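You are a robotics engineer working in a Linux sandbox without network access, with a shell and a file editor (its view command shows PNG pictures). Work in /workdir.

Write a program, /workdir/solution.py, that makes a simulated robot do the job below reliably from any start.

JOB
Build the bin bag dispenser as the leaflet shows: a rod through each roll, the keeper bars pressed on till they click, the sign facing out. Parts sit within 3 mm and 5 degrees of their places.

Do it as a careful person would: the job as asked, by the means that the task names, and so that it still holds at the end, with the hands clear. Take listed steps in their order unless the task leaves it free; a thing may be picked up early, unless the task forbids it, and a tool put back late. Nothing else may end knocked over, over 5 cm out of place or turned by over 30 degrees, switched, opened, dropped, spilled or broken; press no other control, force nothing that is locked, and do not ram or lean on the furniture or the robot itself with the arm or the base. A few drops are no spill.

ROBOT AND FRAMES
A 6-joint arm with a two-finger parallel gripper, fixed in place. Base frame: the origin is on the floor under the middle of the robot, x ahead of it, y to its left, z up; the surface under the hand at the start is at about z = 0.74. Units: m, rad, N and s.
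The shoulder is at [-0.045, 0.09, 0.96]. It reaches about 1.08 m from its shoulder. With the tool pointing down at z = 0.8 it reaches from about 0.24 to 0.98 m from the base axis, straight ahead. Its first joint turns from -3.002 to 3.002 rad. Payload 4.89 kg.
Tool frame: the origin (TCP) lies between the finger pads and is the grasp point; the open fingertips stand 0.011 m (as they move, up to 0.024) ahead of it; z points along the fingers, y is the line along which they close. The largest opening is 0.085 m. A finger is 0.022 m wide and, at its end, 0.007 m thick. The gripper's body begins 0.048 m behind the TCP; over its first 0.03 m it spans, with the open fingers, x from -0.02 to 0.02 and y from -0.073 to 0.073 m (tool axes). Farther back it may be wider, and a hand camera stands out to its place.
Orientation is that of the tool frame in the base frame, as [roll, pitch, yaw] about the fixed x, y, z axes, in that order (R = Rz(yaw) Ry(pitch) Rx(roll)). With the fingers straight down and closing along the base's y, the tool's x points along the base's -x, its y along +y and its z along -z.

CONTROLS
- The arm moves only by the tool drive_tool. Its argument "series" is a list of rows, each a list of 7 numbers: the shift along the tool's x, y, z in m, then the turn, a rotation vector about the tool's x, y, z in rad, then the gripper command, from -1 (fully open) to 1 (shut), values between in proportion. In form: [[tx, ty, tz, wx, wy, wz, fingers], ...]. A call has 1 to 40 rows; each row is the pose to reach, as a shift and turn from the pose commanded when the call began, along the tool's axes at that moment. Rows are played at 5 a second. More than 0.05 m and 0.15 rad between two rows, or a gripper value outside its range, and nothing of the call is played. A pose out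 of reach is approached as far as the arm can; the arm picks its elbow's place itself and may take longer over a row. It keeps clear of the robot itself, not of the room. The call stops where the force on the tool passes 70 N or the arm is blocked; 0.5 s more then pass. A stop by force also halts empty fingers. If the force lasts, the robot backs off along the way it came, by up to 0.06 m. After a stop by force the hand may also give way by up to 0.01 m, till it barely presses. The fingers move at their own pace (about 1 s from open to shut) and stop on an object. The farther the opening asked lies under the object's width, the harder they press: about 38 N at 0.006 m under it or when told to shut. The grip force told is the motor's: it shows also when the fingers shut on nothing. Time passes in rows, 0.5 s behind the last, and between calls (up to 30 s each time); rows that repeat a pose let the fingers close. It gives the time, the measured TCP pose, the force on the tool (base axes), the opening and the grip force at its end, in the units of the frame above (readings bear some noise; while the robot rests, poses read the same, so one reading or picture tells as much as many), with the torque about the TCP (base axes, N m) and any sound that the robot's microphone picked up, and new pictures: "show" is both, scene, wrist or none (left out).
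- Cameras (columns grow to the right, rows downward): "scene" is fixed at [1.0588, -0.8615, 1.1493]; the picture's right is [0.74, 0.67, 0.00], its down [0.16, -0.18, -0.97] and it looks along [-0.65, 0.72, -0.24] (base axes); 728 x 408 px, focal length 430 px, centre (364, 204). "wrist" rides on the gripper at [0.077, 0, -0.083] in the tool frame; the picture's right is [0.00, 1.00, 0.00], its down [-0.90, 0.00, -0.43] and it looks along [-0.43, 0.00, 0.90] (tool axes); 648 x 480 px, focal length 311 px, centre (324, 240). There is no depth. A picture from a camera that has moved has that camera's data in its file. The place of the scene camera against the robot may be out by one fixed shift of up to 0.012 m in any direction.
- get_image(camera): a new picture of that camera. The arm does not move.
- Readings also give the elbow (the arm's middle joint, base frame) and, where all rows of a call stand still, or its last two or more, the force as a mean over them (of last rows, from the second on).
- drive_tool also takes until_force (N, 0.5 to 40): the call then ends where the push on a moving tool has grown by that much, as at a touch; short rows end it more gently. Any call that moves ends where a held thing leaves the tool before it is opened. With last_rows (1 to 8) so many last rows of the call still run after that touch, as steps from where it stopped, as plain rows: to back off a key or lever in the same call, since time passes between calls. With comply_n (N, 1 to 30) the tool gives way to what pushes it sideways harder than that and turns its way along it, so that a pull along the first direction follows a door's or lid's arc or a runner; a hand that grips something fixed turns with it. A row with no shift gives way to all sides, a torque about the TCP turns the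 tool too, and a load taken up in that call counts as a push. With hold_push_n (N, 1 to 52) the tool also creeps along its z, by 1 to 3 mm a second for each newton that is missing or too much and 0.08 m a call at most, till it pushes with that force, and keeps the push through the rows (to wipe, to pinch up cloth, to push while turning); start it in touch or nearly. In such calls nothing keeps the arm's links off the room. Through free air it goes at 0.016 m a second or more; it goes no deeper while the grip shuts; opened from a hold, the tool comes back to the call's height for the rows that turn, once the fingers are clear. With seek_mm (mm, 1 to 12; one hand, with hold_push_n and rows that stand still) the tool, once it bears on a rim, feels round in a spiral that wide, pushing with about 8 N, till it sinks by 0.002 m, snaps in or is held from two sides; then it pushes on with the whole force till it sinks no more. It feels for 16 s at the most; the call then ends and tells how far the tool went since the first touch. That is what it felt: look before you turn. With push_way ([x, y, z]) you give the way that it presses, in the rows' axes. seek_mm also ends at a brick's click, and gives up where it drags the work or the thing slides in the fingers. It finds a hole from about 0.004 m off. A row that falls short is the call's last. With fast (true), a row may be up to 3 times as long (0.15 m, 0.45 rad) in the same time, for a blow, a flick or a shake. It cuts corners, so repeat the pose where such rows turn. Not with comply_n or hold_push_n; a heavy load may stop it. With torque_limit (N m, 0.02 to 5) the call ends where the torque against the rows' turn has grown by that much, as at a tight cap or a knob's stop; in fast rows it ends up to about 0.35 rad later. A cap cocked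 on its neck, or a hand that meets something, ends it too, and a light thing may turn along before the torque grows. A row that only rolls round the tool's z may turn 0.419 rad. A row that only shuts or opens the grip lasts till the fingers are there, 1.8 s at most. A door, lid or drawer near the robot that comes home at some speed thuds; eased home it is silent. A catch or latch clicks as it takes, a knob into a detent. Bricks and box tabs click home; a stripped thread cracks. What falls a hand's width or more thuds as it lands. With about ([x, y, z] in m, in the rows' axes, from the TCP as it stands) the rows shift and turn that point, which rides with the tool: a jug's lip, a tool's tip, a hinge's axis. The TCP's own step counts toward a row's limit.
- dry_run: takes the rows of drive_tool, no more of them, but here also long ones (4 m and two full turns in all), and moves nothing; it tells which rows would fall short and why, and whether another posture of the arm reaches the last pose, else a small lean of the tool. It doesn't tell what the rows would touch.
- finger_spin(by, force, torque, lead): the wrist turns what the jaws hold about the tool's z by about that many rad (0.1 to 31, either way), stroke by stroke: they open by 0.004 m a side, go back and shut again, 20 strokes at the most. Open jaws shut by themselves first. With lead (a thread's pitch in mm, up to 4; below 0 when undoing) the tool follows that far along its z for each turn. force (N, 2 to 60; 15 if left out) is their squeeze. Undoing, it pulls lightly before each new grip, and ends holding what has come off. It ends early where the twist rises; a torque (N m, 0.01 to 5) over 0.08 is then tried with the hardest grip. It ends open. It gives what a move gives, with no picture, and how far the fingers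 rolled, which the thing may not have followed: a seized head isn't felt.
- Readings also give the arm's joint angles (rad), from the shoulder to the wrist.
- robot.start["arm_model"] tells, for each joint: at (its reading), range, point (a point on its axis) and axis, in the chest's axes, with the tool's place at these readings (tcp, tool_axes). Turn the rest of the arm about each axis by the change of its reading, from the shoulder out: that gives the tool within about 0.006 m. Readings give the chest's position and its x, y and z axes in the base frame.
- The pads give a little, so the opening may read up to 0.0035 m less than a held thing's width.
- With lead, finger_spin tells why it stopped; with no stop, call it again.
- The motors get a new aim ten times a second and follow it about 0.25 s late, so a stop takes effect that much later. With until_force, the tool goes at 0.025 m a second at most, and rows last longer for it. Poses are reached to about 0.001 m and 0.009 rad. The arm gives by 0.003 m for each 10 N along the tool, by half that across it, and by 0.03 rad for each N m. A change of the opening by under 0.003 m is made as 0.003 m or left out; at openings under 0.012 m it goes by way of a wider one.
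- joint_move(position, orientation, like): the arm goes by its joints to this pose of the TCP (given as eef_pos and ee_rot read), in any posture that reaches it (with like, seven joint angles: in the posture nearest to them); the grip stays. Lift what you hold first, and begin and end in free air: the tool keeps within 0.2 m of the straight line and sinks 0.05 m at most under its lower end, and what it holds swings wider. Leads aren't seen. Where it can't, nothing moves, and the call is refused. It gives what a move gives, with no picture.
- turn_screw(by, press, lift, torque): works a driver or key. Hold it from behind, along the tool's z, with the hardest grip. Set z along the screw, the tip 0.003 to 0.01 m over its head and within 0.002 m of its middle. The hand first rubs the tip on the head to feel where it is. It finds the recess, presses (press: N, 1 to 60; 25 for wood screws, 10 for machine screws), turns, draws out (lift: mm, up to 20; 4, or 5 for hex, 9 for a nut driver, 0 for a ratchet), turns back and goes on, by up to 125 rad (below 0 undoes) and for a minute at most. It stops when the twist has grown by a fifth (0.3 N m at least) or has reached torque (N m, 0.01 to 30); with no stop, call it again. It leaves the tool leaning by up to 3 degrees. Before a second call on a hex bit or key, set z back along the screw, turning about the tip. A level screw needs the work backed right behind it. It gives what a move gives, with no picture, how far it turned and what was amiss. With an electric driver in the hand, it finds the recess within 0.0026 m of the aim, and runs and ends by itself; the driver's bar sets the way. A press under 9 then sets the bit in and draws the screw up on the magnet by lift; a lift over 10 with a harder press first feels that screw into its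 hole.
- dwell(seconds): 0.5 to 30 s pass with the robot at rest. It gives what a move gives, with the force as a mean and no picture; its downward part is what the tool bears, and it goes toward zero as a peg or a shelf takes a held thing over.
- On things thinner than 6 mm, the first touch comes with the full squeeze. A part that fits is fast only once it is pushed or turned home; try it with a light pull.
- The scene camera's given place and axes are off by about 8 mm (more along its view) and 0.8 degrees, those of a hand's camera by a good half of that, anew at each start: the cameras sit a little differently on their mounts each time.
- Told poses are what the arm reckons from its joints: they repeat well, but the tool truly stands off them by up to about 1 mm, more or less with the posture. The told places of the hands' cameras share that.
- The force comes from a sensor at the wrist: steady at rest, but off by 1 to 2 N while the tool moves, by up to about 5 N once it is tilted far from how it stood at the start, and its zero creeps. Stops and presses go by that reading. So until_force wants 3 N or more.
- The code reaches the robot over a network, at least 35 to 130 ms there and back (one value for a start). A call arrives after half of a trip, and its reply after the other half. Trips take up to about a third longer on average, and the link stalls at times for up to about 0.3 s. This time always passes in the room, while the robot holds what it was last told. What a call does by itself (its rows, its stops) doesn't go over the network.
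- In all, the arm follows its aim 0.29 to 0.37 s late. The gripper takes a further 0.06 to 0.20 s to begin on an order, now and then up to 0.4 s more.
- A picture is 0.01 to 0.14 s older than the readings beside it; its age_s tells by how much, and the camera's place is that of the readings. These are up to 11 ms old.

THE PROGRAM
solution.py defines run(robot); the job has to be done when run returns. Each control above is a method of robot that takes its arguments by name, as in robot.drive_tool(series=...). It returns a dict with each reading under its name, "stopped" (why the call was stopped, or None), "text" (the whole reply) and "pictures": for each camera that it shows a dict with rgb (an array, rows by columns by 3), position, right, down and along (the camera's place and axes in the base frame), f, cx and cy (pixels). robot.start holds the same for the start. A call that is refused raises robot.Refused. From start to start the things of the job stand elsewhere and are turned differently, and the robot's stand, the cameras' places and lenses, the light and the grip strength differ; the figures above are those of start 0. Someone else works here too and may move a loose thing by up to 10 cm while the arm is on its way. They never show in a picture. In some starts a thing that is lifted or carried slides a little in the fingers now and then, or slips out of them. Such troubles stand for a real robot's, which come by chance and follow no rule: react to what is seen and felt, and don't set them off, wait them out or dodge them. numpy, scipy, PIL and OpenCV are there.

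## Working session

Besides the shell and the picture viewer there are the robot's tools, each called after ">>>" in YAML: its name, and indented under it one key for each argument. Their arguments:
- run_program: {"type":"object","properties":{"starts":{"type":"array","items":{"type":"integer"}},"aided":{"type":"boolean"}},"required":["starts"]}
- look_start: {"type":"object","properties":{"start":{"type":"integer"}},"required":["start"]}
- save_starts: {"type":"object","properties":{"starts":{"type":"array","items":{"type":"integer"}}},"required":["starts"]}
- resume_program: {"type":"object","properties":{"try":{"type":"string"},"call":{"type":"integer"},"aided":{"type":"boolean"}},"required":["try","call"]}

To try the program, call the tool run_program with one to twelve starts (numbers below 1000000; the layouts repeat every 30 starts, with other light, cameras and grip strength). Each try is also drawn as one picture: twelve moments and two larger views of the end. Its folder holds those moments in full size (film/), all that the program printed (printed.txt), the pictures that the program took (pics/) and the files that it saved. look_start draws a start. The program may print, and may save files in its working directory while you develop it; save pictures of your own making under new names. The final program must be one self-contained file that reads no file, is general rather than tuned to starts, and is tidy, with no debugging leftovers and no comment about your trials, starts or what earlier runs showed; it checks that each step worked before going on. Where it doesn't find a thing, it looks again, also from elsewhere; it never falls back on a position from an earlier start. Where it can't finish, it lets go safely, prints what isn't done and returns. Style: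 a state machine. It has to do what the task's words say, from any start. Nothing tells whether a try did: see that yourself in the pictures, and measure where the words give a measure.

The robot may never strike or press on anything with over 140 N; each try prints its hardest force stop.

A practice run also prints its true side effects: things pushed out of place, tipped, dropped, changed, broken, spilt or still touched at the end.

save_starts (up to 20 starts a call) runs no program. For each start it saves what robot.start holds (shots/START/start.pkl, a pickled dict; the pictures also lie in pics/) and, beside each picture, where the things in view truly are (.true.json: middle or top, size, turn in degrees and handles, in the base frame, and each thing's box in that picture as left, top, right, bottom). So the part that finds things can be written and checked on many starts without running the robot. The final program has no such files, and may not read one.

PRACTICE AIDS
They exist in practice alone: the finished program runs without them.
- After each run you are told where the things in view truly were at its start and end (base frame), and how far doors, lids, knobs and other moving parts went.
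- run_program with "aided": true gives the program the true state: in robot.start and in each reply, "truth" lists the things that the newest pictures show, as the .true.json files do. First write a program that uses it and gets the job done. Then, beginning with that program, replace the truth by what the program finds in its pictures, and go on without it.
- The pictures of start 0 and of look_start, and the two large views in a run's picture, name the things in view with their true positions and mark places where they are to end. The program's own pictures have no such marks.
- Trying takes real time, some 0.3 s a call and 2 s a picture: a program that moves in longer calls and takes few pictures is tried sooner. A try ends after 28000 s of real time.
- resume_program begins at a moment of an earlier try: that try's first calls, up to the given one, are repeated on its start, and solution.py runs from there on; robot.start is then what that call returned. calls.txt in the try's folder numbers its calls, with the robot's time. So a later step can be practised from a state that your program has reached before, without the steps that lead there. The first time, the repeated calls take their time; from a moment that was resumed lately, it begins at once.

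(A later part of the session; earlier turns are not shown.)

```bash
cd /workdir; ls; wc -l src/*.py; cat src/c_vision.py
```

```text
__pycache__
dev
pics
runs
shots
solution.py
src
start0
v
   113 src/a_geom.py
   325 src/b_shapes.py
   621 src/c_vision.py
   171 src/d_arm.py
   290 src/e_bench.py
   187 src/f_pilot.py
   334 src/g_worker.py
   770 src/h_job.py
  2811 total


# ---------------------------------------------------------------- seeing

REMAP_LIMIT = 30000      # OpenCV samples no more points than this in a row


def between(value, lo, hi, soft):
    return np.clip((value - lo) / soft + 0.5, 0, 1) * np.clip((hi - value) / soft + 0.5, 0, 1)


def told_pose(picture):
    axes = np.column_stack([picture[k] for k in ("right", "down", "along")])
    return Pose(picture["position"], Rotation.from_matrix(axes).as_matrix())


class Camera:
    """The hand camera: its lens, how it really sits against its told place, and the table's grey in it."""

    def __init__(self, picture, tool):
        self.mount, self.error = tool.inv() @ told_pose(picture), Pose()
        self.f, self.centre = picture["f"], vec(picture["cx"], picture["cy"]) - 0.5
        self.size = np.shape(picture["rgb"])[:2]
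        self.grey = None
        self.mask_margin = 20

    def project(self, local):
        depth = np.maximum(local[..., 2], 1e-3)
        return local[..., :2] / depth[..., None] * self.f + self.centre, depth

    def beside_hand(self, opening):
        """The pixels that the hand leaves free."""
        hand = np.zeros(self.size, np.uint8)
        for solid in hand_shape(round(opening * 1000)).solids[:5]:
            pixels, _ = self.project((self.mount @ self.error).inv() @ solid.corners)
            cv2.fillConvexPoly(hand, cv2.convexHull(np.clip(pixels, -4000, 4000).round().astype(np.int32)), 1)
        clear = 1 - cv2.dilate(hand, np.ones((2 * self.mask_margin + 1,) * 2, np.uint8))
        clear[:4] = clear[-4:] = clear[:, :4] = clear[:, -4:] = 0
        return clear

    def learn_grey(self, pictures):
        """Takes the commonest tint among the lighter pixels for that of the table."""
        pixels = np.vstack([cv2.blur(np.asarray(p["rgb"], np.float32), (3, 3))[:self.size[0] // 2:4, ::4].reshape(-1, 3)
                            for p in pictures]) + 1
        light = pixels.mean(1)
        pixels = pixels[light > 0.6 * np.percentile(light, 85)]
        tint = np.log(pixels[:, [0, 2]] / pixels[:, 1:2])
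        counts, a, b = np.histogram2d(*tint.T, bins=60, range=[(-0.3, 0.3), (-0.4, 0.2)])
        i, j = np.unravel_index(cv2.GaussianBlur(counts, (0, 0), 1.5).argmax(), counts.shape)
        off = np.linalg.norm(tint - (a[i] + 0.005, b[j] + 0.005), axis=1)
        self.grey = np.median(pixels[off < 0.04], axis=0).astype(np.float32)


class Edges:
    """Outline points of a part, and for each the edges that the picture shows along its outward normal."""

    def __init__(self, view, part, scene, reach):
        self.view, self.reach = view, reach
        self.points, self.pixels, along, self.across, change, either, self.crease = view.outline(part, scene)
        way = view.project(self.points + 1e-3 * part.pose.R[:, 1])[0] - self.pixels
        self.endwise = np.abs((way * self.across).sum(1)) > 0.6 * np.linalg.norm(way, axis=1)
        self.weight = np.where(either & ~self.crease, 0.5, 1)
        steps = np.arange(-reach - 1.0, reach + 1.01, 0.5)
        line = self.pixels[:, None] + steps[None, :, None] * self.across[:, None]
        profile = sum(view.sample(view.rgb, line + s * along[:, None]) for s in (-1, 0, 1)) / 3
        slope = ((profile[:, 2:] - profile[:, :-2]) * change[:, None]).sum(2)
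        slope[either] = np.abs(slope[either])
        a, b, c = slope[:, :-2], slope[:, 1:-1], slope[:, 2:]
        self.strength = np.where((b >= a) & (b > c), b, 0)
        self.shifts = steps[2:-2] + 0.25 * ((a - c) / np.minimum(a - 2 * b + c, -1e-6)).clip(-1, 1)

    @staticmethod
    def sureness(strength):
        return np.clip((strength - 0.02) / 0.04, 0, 1)

    def strongest(self):
        """How far out each point's strongest edge is, and how surely it is seen."""
        merit = self.strength * (1 - 0.5 * (self.shifts / self.reach) ** 2)
        pick = np.arange(len(merit)), merit.argmax(1)
        return self.shifts[pick], self.sureness(merit[pick]) * self.weight

    def merits(self):
        """How much each edge counts; a point's weaker edges count for a little less than its strongest."""
        relative = self.strength / (self.strength.max(1, keepdims=True) + 1e-9)
        return self.sureness(self.strength) * (0.4 + 0.6 * relative) * self.weight[:, None]

    def support(self, points):
        """For each set of moved outline points, the share of side points plus that of end points that lie on edges."""
        bump = np.exp(-0.5 * (np.arange(-5, 6) / 2.0) ** 2)
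        hits = np.zeros((len(self.points), self.strength.shape[1] + 12))
        for k, height in enumerate(bump):
            band = hits[:, 1 + k:1 + k + self.strength.shape[1]]
            np.maximum(band, height * self.sureness(self.strength), out=band)
        hits -= cv2.blur(hits, (25, 1))
        shift = ((self.view.project(points)[0] - self.pixels) * self.across).sum(-1)
        column = np.clip(np.round(2 * (shift + self.reach)).astype(int) + 6, 0, hits.shape[1] - 1)
        share = np.where(self.endwise, 1 / max(self.endwise.sum(), 3), 1 / max((~self.endwise).sum(), 8))
        return hits[np.arange(len(self.points)), column] @ share


class View:
    """One picture of the hand camera."""

    def __init__(self, picture, opening, camera):
        self.told, self.camera, self.opening = told_pose(picture), camera, opening
        self.rgb = cv2.GaussianBlur(np.asarray(picture["rgb"], np.float32), (0, 0), 0.7) / camera.grey
        self.clear = camera.beside_hand(opening)
        self.maps = {}

    @property
    def pose(self):
        return self.told @ self.camera.error

    @classmethod
    def of_fingers(cls, shots, camera):
        """What stays the same in pictures taken at one opening, as a view in the tool frame."""
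        picture, opening = shots[0]
        view = cls({**picture, "rgb": np.median([p["rgb"] for p, _ in shots], axis=0)}, opening, camera)
        view.told, view.clear = camera.mount, np.ones_like(view.clear)
        return view

    def project(self, points):
        return self.camera.project(self.pose.inv() @ points)

    def rays(self, pixels):
        local = np.column_stack([(pixels - self.camera.centre) / self.camera.f, np.ones(len(pixels))])
        return (local / np.linalg.norm(local, axis=1, keepdims=True)) @ self.pose.R.T

    @cached_property
    def shades(self):
        """Each pixel's lightness, and how much redder and bluer than green it is."""
        r, g, b = (cv2.GaussianBlur(self.rgb, (0, 0), 0.7) + 0.03).transpose(2, 0, 1)
        return (r + g + b) / 3, np.log(r / g), np.log(b / g)

    def within(self, *bands):
        return math.prod(between(shade, *band) for shade, band in zip(self.shades, bands))

    def likeness(self, paint):
        """How much each pixel looks like this paint, from 0 to 1."""
        if paint not in self.maps:
            self.maps[paint] = self.within(*BANDS[paint])
            if paint == SLATE:
                self.maps[paint] = np.maximum(self.maps[paint], self.within(*PLAIN_SLATE))
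        return self.maps[paint]

    def standing_out(self, paint):
        """How much each pixel looks like a part of this paint and unlike the table or a shadow."""
        light = self.shades[0]

        def lighter(size):
            return light / (cv2.morphologyEx(light, cv2.MORPH_OPEN, np.ones((size, size), np.uint8)) + 0.02)

        if paint == STEEL:
            glint = between(lighter(9), 1.25, 99, 0.2) * between(light, 0.9, 99, 0.3)
            return cv2.dilate(glint * self.likeness(STEEL), np.ones((2, 2), np.uint8))
        if paint == WHITE:
            white = self.likeness(WHITE) * between(lighter(55), 1.08, 99, 0.1) * between(light, 1.15, 99, 0.15)
            printed = np.max([white] + [self.likeness(k) for k in (BLUE, GREEN, BLACK)], axis=0)
            return cv2.morphologyEx(printed, cv2.MORPH_CLOSE, np.ones((5, 5), np.uint8))
        return self.within(*PLAIN_SLATE) if paint == SLATE else self.likeness(paint)

    @staticmethod
    def sample(image, pixels):
        """Values of an image at pixels given as rows of points."""
        if not pixels.size:
            return np.zeros(pixels.shape[:2] + image.shape[2:])
        if pixels.shape[1] > REMAP_LIMIT:
            return np.hstack([View.sample(image, half) for half in np.array_split(pixels, 2, axis=1)])
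        pixels = pixels.astype(np.float32)
        return cv2.remap(image, pixels[..., 0], pixels[..., 1], cv2.INTER_LINEAR)

    def shows(self, pixels):
        return self.sample(self.clear, pixels[None])[0] > 0

    def outline(self, part, scene):
        """Edge points of a part at which this view should show a change of paint or, from close by, of shade.

        Creases and bare steel may be lighter on either side, so their edges count either way.
        """
        shape, pose, eye = part.shape, part.pose, self.pose.p
        sight = pose.inv() @ eye - shape.points
        front1, front2 = (shape.face1 * sight).sum(1) > 0, (shape.face2 * sight).sum(1) > 0
        close = (np.linalg.norm(sight, axis=1) < 0.2) & (part.width > 0)
        index = np.flatnonzero(np.where(close | (shape.paints != shape.paints[0]), front1 | front2, front1 != front2))
        points = pose @ shape.points[index]
        pixels, depth = self.project(points)
        along = self.project(points + 1e-3 * shape.tangents[index] @ pose.R.T)[0] - pixels
        stretch = np.linalg.norm(along, axis=1) + 1e-9
        along /= stretch[:, None]
        keep = (depth > 0.03) & (stretch > 0.1e-3 * self.camera.f / depth) & self.shows(pixels)
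        index, points, pixels, along = (a[keep] for a in (index, points, pixels, along))
        across = along[:, ::-1] * (1, -1)
        distance = np.linalg.norm(points - eye, axis=1)
        (d1, p1, n1), (d2, p2, n2) = (cast(scene, eye, self.rays(pixels + s * across)) for s in (-0.8, 0.8))
        own = shape.paints[index]
        crease = close[index] & (p1 == p2) & ((n1 * n2).sum(1) < 0.85) & (np.abs(along[:, 0]) > 0.9)
        first = np.where(crease, np.abs(d1 - distance) < np.abs(d2 - distance), p1 == own)
        keep = ((p1 != p2) | crease) & (p1 != PRINT) & (p2 != PRINT) & (np.where(first, p1, p2) == own)
        keep &= np.abs(np.where(first, d1, d2) - distance) < 0.03
        keep &= np.where(first, d2, d1) > distance - 0.003
        change = COLOURS[p2] - COLOURS[p1]
        either = crease | (np.minimum(p1, p2) <= PALE) & (np.maximum(p1, p2) == STEEL)
        change -= change.mean(1, keepdims=True) * np.maximum(BY_TINT[p1], BY_TINT[p2])[:, None]
        change[either] = 1.0
        size = np.linalg.norm(change, axis=1)
        keep &= size > 0.1
        outward = np.where(first, 1.0, -1.0)[:, None]
        return (points[keep], pixels[keep], along[keep], (across * outward)[keep],
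                (change * outward)[keep] / size[keep, None], either[keep], crease[keep])

    def surface(self, part, scene):
        """A grid of the pixels in which the part should show, with its paint there."""
        corners, _ = self.project(part.pose @ part.shape.corners)
        lo, hi = np.clip([corners.min(0), corners.max(0)], 0, self.camera.size[::-1])
        pixels = np.mgrid[lo[0]:hi[0]:3.0, lo[1]:hi[1]:3.0].reshape(2, -1).T
        pixels = pixels[self.shows(pixels)]
        depth, paint, normal = cast([part], self.pose.p, self.rays(pixels))
        paint[(paint == WHITE) & (normal[:, 2] < 0.5)] = STEEL       # in the shade it may be any grey
        pixels, depth, paint = (a[paint != NOTHING] for a in (pixels, depth, paint))
        keep = cast([p for p in scene if p is not part], self.pose.p, self.rays(pixels))[0] > depth
        return pixels[keep], paint[keep]

    def colours(self, part, scene):
        """For pixels in which the part should show a telling paint, how much they look like it."""
        return [self.likeness(k)[int(v), int(u)] for (u, v), k in zip(*self.surface(part, scene))
                if k not in (PALE, PRINT)]

    def favour(self, part, scene, rival):
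        """Of the pixels that clearly tell the part's pose from a rival one, the share that speaks for the rival."""
        twin, paint = Part(part.name, part.shape, local=rival), part.shape.paints[0]
        others = [p for p in scene if p is not part]
        pixels = np.vstack([self.surface(p, others)[0] for p in (part, twin)])
        first, second = (np.mean([cast(others + [p], self.pose.p, self.rays(pixels + (0, blur)))[1] == paint
                                  for blur in (-1.5, 1.5)], axis=0) for p in (part, twin))
        alike, telling = self.sample(self.likeness(paint), pixels[None])[0], np.abs(first - second) == 1
        return np.where(second, alike, 1 - alike)[telling].sum() / max(telling.sum(), 12)

    def hidden(self, points, scene):
        """Which of the points are out of the picture or behind something."""
        sight = points - self.pose.p
        lengths = np.linalg.norm(sight, axis=1)
        behind = cast(scene, self.pose.p, sight / lengths[:, None])[0] < lengths - 0.004
        return behind | ~self.shows(self.project(points)[0])

    def face_colours(self, part, scene, x, y, z):
        """The colours at those points of a grid in the part's frame that this view shows."""
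        points = part.pose @ np.stack(np.meshgrid(x, y, z), -1).reshape(-1, 3)
        return self.sample(self.rgb, self.project(points[~self.hidden(points, scene)])[0][None])[0] + 0.03

    def blue_field(self, sign, scene):
        """How much bluer the sign is where its blue field should be than at the black one; 0 if no print shows."""
        fields = [np.log(self.face_colours(sign, scene, -0.002, np.linspace(*span(0.018, y), 12),
                                           np.linspace(0.006, 0.03, 9))) for y in (-0.05, 0, 0.05)]
        if min(map(len, fields)) < 10 or np.percentile(fields[1] @ (-0.5, 1, -0.5), 70) < 0.08:
            return 0.0
        return np.percentile(fields[0] @ (-1, 0, 1), 70) - np.percentile(fields[2] @ (-1, 0, 1), 70)

    def groove(self, keeper, scene):
        """How much darker than its rims a line along the keeper bar's underside is; None if that does not show."""
        strips = [self.face_colours(keeper, scene, x, np.linspace(-0.09, 0.09, 40), 0)[:, 0]
                  for x in np.linspace(-0.0075, 0.0075, 21)]
        if unit(keeper.centre - self.pose.p) @ keeper.pose.R[:, 2] < 0.3 or min(map(len, strips)) < 8:
            return None
        profile = np.array([np.median(strip) for strip in strips])
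        rims = np.minimum(np.maximum.accumulate(profile), np.maximum.accumulate(profile[::-1])[::-1])
        return (1 - profile / rims)[4:-4].max()


class Freedom:
    """The motions open to a part, and how far each is expected to go.

    `spread` has six entries: shifts along, then turns about, the axes of `frame`.
< truncated lines 292-393 >
...opes = np.dstack([*np.gradient(np.log(view.shades[0] + 0.05))[::-1], view.clear]).astype(np.float32)
        way = -rod.local.R[:, 1] * np.sign(rod.local.R[0, 1])
        behind = (rod.local.p - 0.012 * UP) @ way
        self.grip, self.stub = (rod.local.p - behind * way) * (1, 0, 1), ROD_HALF - behind
        self.across = np.cross(EYE[1], way)

    def on_edges(self, points, tangents):
        """For each row of points, how clearly edges run through them along the tangents."""
        pixels, ahead = (self.view.camera.project(self.eye.inv() @ p)[0] for p in (points, points + 1e-3 * tangents))
        u, v = unit(ahead - pixels + 1e-9).transpose(2, 0, 1)
        du, dv, shown = View.sample(self.slopes, pixels).transpose(2, 0, 1)
        clearness = (np.abs(du * v - dv * u) - np.abs(du * u + dv * v)) / (np.hypot(du, dv) + 0.02)
        return (shown * clearness + 0.25 * (1 - shown)).mean(1)

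    def merit(self, ends, grips, detail=2):
        def arc(along, radius, angles):
            rim = np.cos(angles)[:, None] * side + np.sin(angles)[:, None] * up
            return self.on_edges(ends + along * way + radius * rim, np.cross(way, rim))

        def sides(first, last, count):
            axis = ends + np.geomspace(first, last, count)[:, None] * way + ROD_R * sine * up
            return sum(self.on_edges(axis + s * ROD_R * np.sqrt(1 - sine ** 2) * side, way) for s in BOTH_WAYS) / 2

        merit = -0.02 * (((grips - self.grip) / (0.005, 0.0007, 0.005)) ** 2).sum(-1)
        merit -= 0.02 * ((np.linalg.norm(grips - ends, axis=1) - self.stub) / 0.004) ** 2
        ends, way = ends[:, None], unit(grips - ends)[:, None]
        sight = np.cross(way, np.cross(self.eye.p - ends, way))
        up, side = unit(sight), np.cross(way, unit(sight))
        sine = np.minimum(ROD_R / np.linalg.norm(sight, axis=2, keepdims=True), 0.9)
        merit += arc(0, ROD_END_R, np.linspace(0, 2 * math.pi, 16 * detail, endpoint=False))
        merit += sides(0.005, 0.065, 10 * detail)
        if detail > 1:
            merit += 0.5 * sides(0.11, 0.23, 12)
            merit += 0.4 * arc(2 * ROD_HALF - 0.003, ROD_R, np.linspace(0.5, math.pi - 0.5, 7))
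        return np.where((way[:, 0, 2] > 0.34) & (way[:, 0, 2] < 0.85), merit, -1)

    def seeds(self):
        pixels = np.mgrid[-100:101:2.0, -160:280:2.0].reshape(2, -1).T + (self.view.camera.centre[0], 0)
        rays = self.view.rays(pixels) @ self.view.pose.R @ self.eye.R.T
        ends = (self.eye.p + rays[:, None] * np.geomspace(0.035, 0.11, 26)[:, None]).reshape(-1, 3)
        stubs = np.linalg.norm(ends - self.grip, axis=1)
        ends = ends[(np.abs(stubs - self.stub) < 0.016) & (np.abs(ends[:, 1]) < 0.004)]
        merit = np.concatenate([self.merit(some, self.grip + 0 * some, 1) for some in np.array_split(ends, 8)])
        guesses = product(ends[np.argsort(-merit)[:40]], self.grip + np.outer(np.arange(-5, 6) * 0.002, self.across))
        return np.array(list(guesses)).transpose(1, 0, 2)

    def best(self):
        """The merit and the pose in the hand of the best guess that a random climb from the seeds ends in."""
        chance, (ends, grips) = np.random.default_rng(0), self.seeds()
        merit = self.merit(ends, grips)
        for stride in 0.001 * 0.975 ** np.arange(60):
            a, b, c, d, e = chance.normal(size=(5, len(ends), 1)) * (chance.random((5, len(ends), 1)) < 0.4) * stride
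            sight = unit(ends - self.eye.p)
            new_ends = ends + 1.5 * a * sight + 0.3 * b * EYE[1] + 0.4 * c * np.cross(sight, EYE[1])
            new_grips = grips + d * self.across + 0.3 * e * EYE[1]
            better = (new := self.merit(new_ends, new_grips)) > merit
            ends[better], grips[better], merit[better] = new_ends[better], new_grips[better], new[better]
        k = merit.argmax()
        way = unit(grips[k] - ends[k])
        return merit[k], upright(Pose(ends[k] + ROD_HALF * way, np.outer(way, EYE[1])), -UP)


Evidence = namedtuple("Evidence", "sides ends colour")


def evidence(views, scene, *parts, slack=1.3):
    """The shares of the parts' side edges, end edges and surface that the views bear out."""
    hits, endwise, colours = [], [], []
    for view, part in product(views, parts):
        edges = Edges(view, part, scene, slack + 1.7)
        shift, trust = edges.strongest()
        hits.append((trust > 0.2) & (np.abs(shift) < slack))
        endwise.append(edges.endwise)
        colours += view.colours(part, scene)
    hits, endwise = np.concatenate(hits), np.concatenate(endwise)
    sides = hits[~endwise] if (~endwise).sum() >= 8 else hits
    return Evidence(sides.sum() / max(len(sides), 8), hits[endwise].sum() / max(endwise.sum(), 3),
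                    sum(colours) / max(len(colours), 10))


def search(views, parts, centre, reach, yaws, count):
    """Where on the table the parts, moved as one, match the pictures' colours best.

    Returns motions that map present poses to found ones, the best first.
    """
    cell = 0.004
    frame = flat(*parts[0].centre[:2], 0, parts[0].pose.yaw)
    corners = frame.inv() @ np.vstack([p.pose @ p.shape.corners for p in parts])
    size = int(np.linalg.norm(corners[:, :2], axis=1).max() / cell) + 4
    line = np.arange(-size, size + 0.1, 0.5) * cell
    spots = np.stack(np.meshgrid(line, line, [2.0]), -1).reshape(-1, 3)
    depth, paint, _ = cast(parts, frame @ spots, np.tile(-UP, (len(spots), 1)))
    away, nearest = distance_transform_edt((paint == NOTHING).reshape(len(line), -1), return_indices=True)
    spots[:, 2] = 2.0 - depth.reshape(away.shape)[tuple(nearest)].ravel()
    rim = ((away > 2) & (away < 7)).ravel()
    use = ((paint != NOTHING) | rim) & (paint != STEEL) & (paint != PRINT)
    spots, paint = spots[use], paint[use]
    zone = (spots[:, 1] > corners[:, 1].max() - 0.015) * 1 - (spots[:, 1] < corners[:, 1].min() + 0.015)
    telling = set(paint) - {NOTHING, PALE, WHITE, BORE}
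    unlike = {view: 1 - np.max([view.likeness(k) for k in telling], axis=0) for view in views}

    line = np.arange(-size - int(reach / cell), size + int(reach / cell) + 1) * cell
    ground = np.stack(np.meshgrid(line + centre[0], line + centre[1]), -1)
    tier, layers = np.round(spots[:, 2] / max(0.01, np.ptp(spots[:, 2]) / 8)), []
    for kind, height in sorted(set(zip(paint, tier))):
        members = (paint == kind) & (tier == height)
        if members.sum() < 9:
            continue
        plane = np.dstack([ground, np.full(ground.shape[:2], spots[members, 2].mean())])
        total, seen = 0.08, 0.2
        for view in views:
            alike = view.likeness(kind) if kind != NOTHING else unlike[view]
            pixels, _ = view.project(plane)
            clear = view.sample(view.clear, pixels)
            total, seen = total + view.sample(alike, pixels) * clear, seen + clear
        layers += [((kind, z), spots[members & (zone == z), :2], (total / seen).astype(np.float32))
                   for z in (-1, 0, 1) if (members & (zone == z)).sum() > 8]

    best, best_yaw = 0.0, 0.0
    for yaw in yaws:
        sums, counts = {}, Counter()
        for key, members, image in layers:
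            cells = np.round(members @ turn(UP * yaw)[:2, :2].T / cell).astype(int).clip(-size, size) + size
            stamp = np.zeros((2 * size + 1, 2 * size + 1), np.float32)
            np.add.at(stamp, (cells[:, 1], cells[:, 0]), 1)
            sums[key] = sums.get(key, 0) + cv2.matchTemplate(image, stamp, cv2.TM_CCORR)
            counts[key] += len(members)
        score = np.mean([np.log(np.maximum(sums[k] / counts[k], 0) + 0.03) for k in sums], axis=0) + 10
        best_yaw, best = np.where(score > best, yaw, best_yaw), np.maximum(score, best)

    found = []
    for _ in range(count):
        i, j = np.unravel_index(best.argmax(), best.shape)
        found.append(flat(*ground[i + size, j + size], 0, best_yaw[i, j]) @ frame.inv())
        best[max(i - 6, 0):i + 7, max(j - 6, 0):j + 7] = 0
    return found


def front_edge(views):
    """The straight line at which the dark floor gives way to the table, as a pose whose x axis points inwards."""
    def step_up(heading):
        spots = flat(0, 0, TABLE_Z, heading) @ np.stack(np.meshgrid(ahead, aside, [0.0], indexing="ij"), -1)[:, :, 0]
        total, seen = 0.0, 20.0
        for view in views:
            pixels, depth = view.project(spots)
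            light = np.log(view.sample(view.shades[0], pixels) + 0.05)
            clear = view.sample(view.clear, pixels) * (depth > 0.05)
            both = clear[2:] * clear[:-2]
            total, seen = total + (np.clip(light[2:] - light[:-2], -0.4, 0.4) * both).sum(1), seen + both.sum(1)
        return (total / seen).max(), ahead[(total / seen).argmax() + 1], heading

    ahead, aside = np.arange(0.15, 0.75, 0.004), np.arange(-0.6, 0.6, 0.03)
    _, distance, heading = max(map(step_up, np.radians(np.arange(0, 90, 0.5))))
    return flat(0, 0, TABLE_Z, heading) @ Pose((distance, 0, 0))


class Hunt:
    """Looks for a long part in any pose, by patches of its colour that the known things do not account for.

    Poses are given as arrays of the part's middles and axes.
    """

    def __init__(self, views, scene, part):
        self.views, self.part = views, part
        self.images = [self.image_of(view, scene) for view in views]
        length, rim = part.shape.half[1], 0.008
        middle, tips = np.linspace(-0.8, 0.8, 13) * length, length - vec(0.004, 0.009, 0.015)
        steel = part.shape.paints[0] == STEEL        # it shows only by the glint along its top
        across, self.lift = ([0], 0.75 * ROD_R * UP) if steel else ([-0.75, 0, 0.75], 0.0)
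        groups = [(0.6, product(middle, across, [0]))]
        for s in (-1, 1):
            groups += [(0.2, product(s * tips, across, [0])), (-0.3, product(middle, [s], [s * rim])),
                       (-0.15, product(s * (length + rim * vec(0.6, 1.2)), across, [0]))]
        groups = [(share, list(spots)) for share, spots in groups]
        self.spots = np.vstack([spots for _, spots in groups])
        self.shares = np.concatenate([[share / len(spots)] * len(spots) for share, spots in groups])

    def image_of(self, view, scene):
        """For each pixel: how much it looks like the part, whether that tells anything, and the scene's distance."""
        rows, columns = view.camera.size
        pixels = np.mgrid[1:columns:3.0, 1:rows:3.0].T
        depth, paint, _ = cast(scene, view.pose.p, view.rays(pixels.reshape(-1, 2)))
        own = self.part.shape.paints[0]
        greys = [STEEL, WHITE, BLUE, GREEN, BLACK, BORE]
        rivals = [own, BOARD, PRINT] + {STEEL: greys, BLACK: greys, WHITE: greys + [SLATE]}.get(own, [])
        depth, taken = (cv2.resize(a.reshape(pixels.shape[:2]).astype(np.float32), (columns, rows),
                                   interpolation=cv2.INTER_NEAREST) for a in (depth.clip(0, 9), np.isin(paint, rivals)))
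        alike = view.standing_out(own)
        telling = view.clear * (1 - alike * cv2.dilate(taken, np.ones((5, 5), np.uint8)))
        return np.dstack([alike * telling, telling, depth]).astype(np.float32)

    def merit(self, p, R, images=None, least=0.7):
        """How well each pose fills a patch in every view; `least` is the share of the part that has to show."""
        half, total = self.part.shape.half * (1, 0, 1), 0.0
        p = p + self.lift
        for view, image in zip(self.views, images or self.images):
            side = np.cross(R[:, :, 1], p - view.pose.p)
            side /= np.linalg.norm(side, axis=1, keepdims=True)
            corner = half * np.sign(np.einsum("nij,ni->nj", R, side))
            across = side * half[0] if self.part.round else np.einsum("nij,nj->ni", R, corner)
            points = p[:, None] + self.spots @ np.stack([R[:, :, 1], across, side], 1)
            alike, telling, depth = view.sample(image, view.project(points)[0]).transpose(2, 0, 1)
            shown = np.linalg.norm(points - view.pose.p, axis=2) < depth + 0.006
            total += (alike * shown) @ self.shares / np.maximum((telling * shown) @ self.shares.clip(0), least)
        return total / len(self.views)

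    def merit_of(self, poses, least=0.7):
        middles, axes = np.array([q @ self.part.shape.middle for q in poses]), np.array([q.R for q in poses])
        return self.merit(middles, axes, least=least)

    def seeds(self, centre, reach, chance):
        """Poses through pairs of places that look like the part in all views."""
        places = np.r_[centre[:2], TABLE_Z] + chance.uniform((-reach, -reach, 0), (reach, reach, 0.11), (600, 500, 3))
        votes = 0.0
        for view, image in zip(self.views, self.images):
            alike, telling, _ = view.sample(image, view.project(places)[0]).transpose(2, 0, 1)
            votes += alike - 0.6 * telling
        places = places.reshape(-1, 3)[np.argsort(-votes.ravel() - 0.2 * chance.random(votes.size))[:3000]]
        a, b = places[chance.integers(len(places), size=(2, 100000))]
        apart = np.linalg.norm(a - b, axis=1) / self.part.shape.half[1]
        a, b = (q[(apart > 0.7) & (apart < 2)][:6000] for q in (a, b))
        y = (a - b) / np.linalg.norm(a - b, axis=1, keepdims=True)
        x = np.cross(y, chance.normal(size=y.shape))
        x /= np.linalg.norm(x, axis=1, keepdims=True)
        return (a + b) / 2, np.stack([x, y, np.cross(x, y)], 2)

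    def poses(self, centre, reach, count):
        """The likeliest poses, unlike each other, that a random climb from the seeds ends in."""
        chance, half = np.random.default_rng(0), self.part.shape.half
        p, R = self.seeds(centre, reach, chance)
        for blur, stride, keep in ((4, 0.012, 600), (2, 0.005, 300), (0.8, 0.002, 150)) if len(p) else ():
            images = [np.dstack([cv2.GaussianBlur(image[..., :2], (0, 0), blur), image[..., 2]])
                      for image in self.images]
            merit = self.merit(p, R, images)
            p, R, merit = (a[np.argsort(-merit)[:keep]] for a in (p, R, merit))
            for _ in range(90):
                step = chance.normal(size=(len(p), 6)) * (chance.random((len(p), 6)) < 0.5) * stride
                new_R = R @ Rotation.from_rotvec(step[:, 3:] / (half[1], 0.02, half[1])).as_matrix()
                new_p = p + np.einsum("nij,nj->ni", R, step[:, :3])
                under = np.abs(new_R[:, 2, 1]) * half[1] + half[0] if self.part.round else np.abs(new_R[:, 2]) @ half
                new_p[:, 2] = np.maximum(new_p[:, 2], TABLE_Z + under)
                new = self.merit(new_p, new_R, images)
                p[new > merit], R[new > merit], merit = new_p[new > merit], new_R[new > merit], np.maximum(merit, new)
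        found = []
        for k in np.argsort(-merit) if len(p) else ():
            if all(np.linalg.norm(p[k] - q.p) > 0.012 or abs(R[k][:, 1] @ q.R[:, 1]) < 0.98 for q in found):
                found.append(Pose(p[k], R[k]))
        return [pose @ Pose(-self.part.shape.middle) for pose in found[:count]]
```

```bash
cd /workdir; cat src/e_bench.py; grep -n "def leaflet_shape" -A32 src/b_shapes.py
```

```text
# ---------------------------------------------------------------- the things on the table

ON_TABLE = (0.01, 0.01, 0, 0, 0, 0.1)
IN_SLOT = (0.0003, 0.006, 0, 0, 0.03, 0.003)
SUNK = (0, 0.002, 0.004, 0.04, 0.02, 0)
IN_CRADLE = (0.001, 0.008, 0, 0, 0, 0.01)
IN_REST = (0, 0.008, 0, 0, 0, 0)
CROSSWISE = (0.002, 0, 0.002, 0.02, 0, 0.02)
ASTRAY = (0.004, 0.004, 0.004, 0.05, 0.05, 0.05)
IN_HAND = (0.004, 0.0004, 0.004, 0.004, 0.04, 0.004)
ON_END = (0.002, 0.001, 0.004, 0.05, 0.03, 0.1)
EDGE_ON = (0.0004, 0, 0, 0, 0, 0.004)

STANDING = Pose((0, 0, ROLL_HALF), turn((-math.pi / 2, 0, 0)))


class Bench:
    """What is known of the things on the table."""

    def __init__(self):
        self.table = Part("table", None, local=flat(0, 0, TABLE_Z))
        self.front = None                                   # a pose on the table's front edge, x pointing inwards
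        self.astray = Part("heap", None, self.table)       # carries the parts that lie or lean anyhow
        self.hand = Part("hand", None)
        self.base = Part("base", base_shape(), self.table)
        self.rack = Part("plate rack", rack_shape(), self.table)
        self.rest = Part("rod rest", rest_shape(), self.table)
        self.leaflet = Part("leaflet", leaflet_shape(), self.table)
        self.plates = [Part("side plate", plate_shape(), self.rack, flat(x, 0, RACK_FLOOR), 0.006)
                       for x in (-RACK_PITCH, 0)]
        self.sign = Part("sign", sign_shape(), self.rack, flat(RACK_PITCH, 0, RACK_FLOOR), 0.004)
        self.rods = [Part("rod", rod_shape(), self.rest, flat(x, 0, REST_ROD_Z), 2 * ROD_R)
                     for x in (-REST_PITCH, 0, REST_PITCH)]
        self.rolls = [Part(f"{name} roll", roll_shape(paint), self.table, STANDING, 2 * ROLL_R)
                      for name, paint in (("blue", BLUE), ("green", GREEN), ("black", BLACK))]
        self.keepers = [Part("keeper bar", keeper_shape(), self.table, width=0.016) for _ in range(2)]
        self.parts = [self.base, self.rack, self.rest, self.leaflet, *self.rolls, *self.keepers,
                      *self.plates, self.sign, *self.rods]
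        self.flats = [*self.plates, self.sign]
        self.done = set()                                   # the parts that are in their places
        for part in self.parts:
            part.lost = part.carrier is self.table

    @property
    def scene(self):
        return [part for part in self.parts if part.known]

    def inwards(self, points):
        """How far the points are behind the table's front edge; till that is found, in the table's middle."""
        return (self.front.inv() @ points)[..., 0] if self.front else np.full(np.shape(points)[:-1], TABLE_DEPTH / 2)

    def over_edge(self, point):
        """How likely, from 0 to 1, a thing that falls from this point is to end on the floor."""
        return float(np.clip(1 - self.inwards(point) / 0.1, 0, 1))

    def group(self, part):
        """The part and all that it carries."""
        return [part] + [p for p in self.parts if p is not part and p.goes_with(part) and not p.lost]

    def root(self, part):
        """The thing on the table, or in the hand, that carries the part."""
        return part if part.carrier in (self.table, self.astray, self.hand) else self.root(part.carrier)

    def freedom(self, part):
        if part.carrier is self.hand:
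            return Freedom(part, EDGE_ON) if part is self.sign else Freedom(part, IN_HAND, self.hand.pose)
        if part.upended:
            return Freedom(part, ON_END, part.foot)
        if part.carrier in (self.table, self.astray):
            return Freedom(part, ON_TABLE if part.carrier is self.table else ASTRAY, Pose(part.centre))
        if part.round:
            return Freedom(part, IN_REST if part in self.rods else IN_CRADLE, upright(part.pose))
        return Freedom(part, np.maximum(IN_SLOT, SUNK) if part.tumbled else IN_SLOT, Pose(part.centre, part.pose.R))

    def refine(self, views, part, reaches=NARROW):
        """Fits the part together with what carries it and the loose parts on that."""
        loose = [p for p in self.group(self.root(part)) if not p.threaded and p not in self.done]
        fit(views, self.scene, [self.freedom(p) for p in loose], reaches)

    def find_lean(self, views, part):
        """Fits a flat part that stands on its end in a slot, in which it may lean to either side."""
        scene, plumb, tries = self.scene + [part] * part.lost, part.plumb, []
        shifts = np.outer(np.arange(-30, 31) * 0.001, EYE[2])
        turns = np.array(list(product(np.arange(-6, 7) * 0.035, [0], np.arange(-5, 6) * 0.02)))
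        for lean in (0, 0.16, -0.16):
            part.pose = plumb
            part.pose = part.foot @ flat(0, 0, 0, lean) @ part.foot.inv() @ plumb
            align(views, scene, part, part.foot, shifts, turns, 0.2)
            fit(views, scene, [self.freedom(part)], WIDE)
            tries.append((self.merit(views, scene, [part]), part.local))
        part.local = max(tries, key=itemgetter(0))[1]

    def confirm(self, views, part):
        """Tells whether the views show the part about where it is thought to be; if so, takes its place from them."""
        if part in self.rods:
            fit(views, self.scene, [Freedom(part, CROSSWISE)])
            glint = Hunt(views, self.scene, part).merit_of([part.pose])[0]
            return max(evidence(views, self.scene, part).sides, glint) > 0.35
        group = self.group(self.root(part))
        before = [p.local for p in group]
        if part.upended:
            self.find_lean(views, part)
        for reaches in (NARROW, WIDE):
            self.refine(views, part, reaches)
            if self.borne_out(views, part):
                if part.carrier is self.astray and not part.round:
                    self.settle(part)
                return True
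            for p, local in zip(group, before):
                p.local = local
        return False

    def settle(self, part):
        """Takes a part to lie flat on the table or the base if it nearly does, and nothing is there to prop it up."""
        found, corners = part.pose, part.shape.corners
        for height in (0, FLOOR):
            part.pose = part.lying(self.table.pose.p[2] + height)
            borne = not height or np.abs(self.base.pose.inv() @ part.centre).max() < CHANNEL_X
            free = all(part.gap(other, 0.0) > -0.0015 for other in self.scene if other is not part)
            if borne and free and np.abs(found @ corners - part.pose @ corners).max() < 0.004:
                return
            part.pose = found

    def confirm_held(self, view, part):
        """The same for the held part, which may have slid and swung between the pads.

        The sign is seen edge on, and so only how it lies between them. Little may show of a part that has tumbled.
        """
        def refined():
            self.refine([view], part, FINE)
            seen = evidence([view], self.scene, part)
            telling = seen.sides if part is self.sign and not part.tumbled else seen.ends
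            sound = seen.colour > 0.5 and telling > 0.3
            sound = sound or part.tumbled and seen.colour > 0.3 and max(seen.sides, seen.ends) > 0.4
            return sound * (seen.sides + telling), part.local

        before = part.local
        if part in self.rods:
            merit, local = HeldRod(view, part).best()
            if merit > 0.75:
                part.local = local
                self.refine([view], part, FINE)
            return merit > 0.75
        merit, local = refined()
        shifts = np.array(list(product(np.arange(-12, 12.1, 0.5), (-0.4, 0, 0.4), np.arange(-6, 12.1)))) / 1000
        turns, swings = np.outer(np.arange(-12, 13) * 0.015, EYE[1]), (0, 0.25, -0.25)
        if part is self.sign:
            shifts, turns, swings = np.outer(np.arange(-8, 9) * 0.0002, EYE[1]), np.zeros((1, 3)), (0,)
        for swing in swings:
            if merit < (1.4 if swing else 1.7):
                part.local = Pose(0.015 * UP, turn((0, swing, 0))) @ before.moved(-0.015 * UP)
                for scale in (1, 0.25):
                    align([view], self.scene, part, self.hand.pose, shifts * scale, turns * scale)
                if (other := refined())[0] > 1.1 * merit:
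                    merit, local = other
        part.local = local if merit else before
        return merit > 0

    def confirm_as_one(self, view, thing):
        """The same for a thing on the table and all on it, taken as one piece."""
        before = thing.local
        for reaches in (NARROW, WIDE):
            fit([view], self.scene, [Freedom(thing, ON_TABLE, Pose(thing.centre))], reaches)
            seen = evidence([view], self.scene, *self.group(thing), slack=2.0)
            if seen.sides > 0.5 and seen.ends > 0.3:
                return True
            thing.local = before
        return False

    def borne_out(self, views, part):
        """Tells whether the views bear out the part, by itself or, as they may hide it, with the things on it.

        The outline of a part that has tumbled may be faint against what is behind it.
        """
        def sound(*parts):
            seen = evidence(views, self.scene, *parts)
            faint = part.tumbled and seen.colour > 0.85 and min(seen.sides, seen.ends) > 0.22
            return faint or seen.sides > 0.45 and seen.ends > 0.3 and seen.colour > 0.5

        return sound(part) or sound(*(p for p in self.group(part) if not p.threaded))

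    def gone(self, view):
        """The things on the table that the view shows not to be where they were."""
        def missing(part):
            colours = view.colours(part, scene)
            unlike = len(colours) > 60 and np.mean(colours) < 0.2
            return unlike and evidence([view], scene, part, slack=2.0).sides < 0.35

        scene = self.scene
        return [p for p in scene if p.carrier in (self.table, self.astray) and p is not self.leaflet and missing(p)]

    def lose(self, part):
        """Notes that a part has to be looked for."""
        if part.carrier is self.hand:
            part.put_on(self.astray, part.pose.moved(UP * (TABLE_Z + 0.03 - part.centre[2])))
            part.tumbled = True
        else:
            part.berths = [(part.carrier, part.local)]
        for rod in self.rods:
            rod.tumbled |= rod.carrier is part
        part.lost = True

    def calibrate(self, views, reaches, fingers=None):
        freedoms = [self.freedom(part) for part in self.scene]
        fit(views, self.scene, [Freedom(self.table, (0, 0, 0.0005, 0, 0, 0))] + freedoms, reaches, True, fingers)

    def merit(self, views, scene, parts, slack=1.3):
        return np.mean([np.prod(evidence(views, scene, p, slack=3.0 if p in self.rods else slack)) ** (1 / 3)
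                        for p in parts])

    def find(self, views, part, centre, reach, slack=1.3):
        """Searches the views for a thing on the table; tells whether they show it."""
        def has_room():
            return all(part.gap(other, 0.0) >= -0.006 for other in others)

        group, start = self.group(part), part.pose
        others = [p for p in self.scene if p not in group]
        round_about = abs(start.R[2, 1]) > 0.9
        yaws = [0.0] if round_about else np.radians(np.arange(0, 360, 4))
        best = None, 0.0
        for rank, motion in enumerate(search(views, group, centre, reach, yaws, 16)):
            if rank >= 2 and best[1] > 0.72:
                break
            for way in BOTH_WAYS[:1 + (part is self.base)]:       # the base looks much the same from both ends
                part.pose = turned_round(motion @ start, way)
                if has_room():
                    fit(views, others + group, [self.freedom(part)], WIDE)
                    if has_room() and (merit := self.merit(views, others + group, group, slack)) > best[1]:
                        best = part.pose, merit
        for view in views:
            view.maps.clear()
        part.lost = best[1] < 0.55
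        part.pose = start if part.lost else best[0]
        return not part.lost

    def find_again(self, views, part, centre, reach):
        """The same for a lost part, which may be back in a berth or lie anyhow."""
        scene = self.scene
        hunt, best = Hunt(views, scene, part), (0.5, None, part.carrier, part.local)
        for in_berth in self.guesses(hunt, centre, reach):
            merit = hunt.merit_of([part.pose], 0.3 if part.threaded else 0.7)[0]
            if part not in self.rods:
                merit = 0.75 * self.merit(views, scene + [part], [part]) + 0.25 * merit
            merit += 0.06 if in_berth else -self.clash(part, scene)
            best = max(best, (merit, in_berth, part.carrier, part.local), key=itemgetter(0))
            part.lost = True
        _, in_berth, part.carrier, part.local = best
        part.lost, part.tumbled = in_berth is None, part.tumbled or not in_berth
        for thing in dict.fromkeys(self.root(p) for p in scene if in_berth is False and part.gap(p, 0.02) < 0.02):
            self.confirm(views, thing)      # the part may have pushed it
        for rod in self.group(part)[1:] if part in self.rolls and in_berth is False else ():
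            self.lose(rod)
            self.find_again(views, rod, centre, reach)
            rod.lost = False        # a rod that shows nowhere else is still in its roll
        return not part.lost

    @staticmethod
    def clash(part, scene):
        """How much it speaks against a pose that it lies in other things; a thing of the same paint rules it out."""
        return max((20 if part.shape.paints[0] not in other.shape.paints else 9999) * (-0.003 - part.gap(other, -0.003))
                   for other in scene if other is not part.carrier)

    def guesses(self, hunt, centre, reach):
        """Puts the hunted part in each of its likely places in turn, and yields whether that is a berth."""
        part, views, scene = hunt.part, hunt.views, self.scene + [hunt.part]
        for carrier, local in [berth for berth in part.berths if berth[0] is not self.table] + [part.home]:
            part.carrier, part.local = carrier, local
            if not carrier.known or carrier is self.table and not self.find(views, part, centre, reach):
                continue
            if part.upended:
                self.find_lean(views, part)
            elif carrier.shape:
                poses = [part.pose @ Pose((0, shift, 0)) for shift in np.arange(-0.12, 0.12, 0.002)]
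                part.pose = poses[hunt.merit_of(poses, 0.3).argmax()]
            if part not in self.rods:
                fit(views, scene, [self.freedom(part)], WIDE)
            yield True
        half_turns, tilts = (0, math.pi)[:1 + (part in self.flats)], (0, 0.7, -0.7)[:1 + 2 * (part is self.sign)]
        for pose, half_turn, tilt in product(hunt.poses(centre, reach, 5), half_turns, tilts):
            part.put_on(self.astray, upright(pose) if part.round else pose)
            ridge = Pose(max(part.pose @ part.shape.corners, key=itemgetter(2)), part.pose.R)
            part.pose = tilted(ridge, tilt) @ ridge.inv() @ part.flipped(0, half_turn, 0)
            if part not in self.rods:
                fit(views, scene, [Freedom(part, np.multiply(ASTRAY, 3), Pose(part.centre))], WIDE)
            for roll in self.rolls if part in self.rods else ():
                if roll.known and part.gap(roll, 0.0) < -0.005 and abs(part.pose.R[:, 1] @ roll.pose.R[:, 1]) > 0.93:
                    part.put_on(roll)
            yield False
188:def leaflet_shape():
189-    """A board on a stand; its lower edge runs along x, and it leans back along y."""
190-    return Shape([Solid([(0, 0.002), (0.003, 0), (0.155, 0.263), (0.152, 0.265)], 0, *span(0.21), BOARD),
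191-                  Solid([(0.01, 0), (0.19, 0), (0.15, 0.245)], 0, *span(0.1), PRINT)])
192-
193-
194-@lru_cache(None)
195-def hand_shape(millimetres):
196-    """Fingers, links, body and camera in the tool frame, at an opening of so many millimetres."""
197-    tip, inner = tips_ahead(millimetres / 1000), millimetres / 2000
198-    finger = [(inner, tip), (inner, tip - 0.057), (inner + 0.031, tip - 0.057), (inner + 0.031, tip - 0.047),
199-              (inner + 0.008, tip)]
200-    links = [(0.008, -0.095), (0.07, -0.095), (max(0.058, inner + 0.031), -0.065), (inner + 0.031, tip - 0.047),
201-             (inner + 0.004, tip - 0.04), (0.007, -0.075)]
202-    solids = []
203-    for outline, half in ((finger, 0.0115), (links, 0.02)):
204-        solids.append(Solid(outline, 0, *span(half), PRINT))
205-        solids.append(Solid([(-y, z) for y, z in reversed(outline)], 0, *span(half), PRINT))
206-    solids.append(box(span(0.02), span(0.03), (-0.078, -0.05), PRINT))
207-    solids.append(barrel(0.042, -0.24, -0.078, PRINT, 12, axis=2))
208-    solids.append(box((-0.059, -0.03), span(0.024), (-0.13, -0.084), PRINT))
209-    solids.append(box((0.04, 0.102), span(0.022), (-0.122, -0.082), PRINT))
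210-    return Shape(solids)
211-
212-
213-def pads_shape(opening):
214-    """The dark rubber of the two pads in the tool frame, and the fingers behind it."""
215-    tip, inner = tips_ahead(opening), opening / 2 + 0.0002
216-    outline = [(tip - 0.034, -0.011), (tip - 0.004, -0.011), (tip, -0.006), (tip, 0.005), (tip - 0.004, 0.011),
217-               (tip - 0.034, 0.011)]
218-    solids = []
219-    for s in (-1, 1):
220-        solids += [Solid(outline, 1, *sorted((s * inner, s * (inner + 0.002))), BLACK),
```

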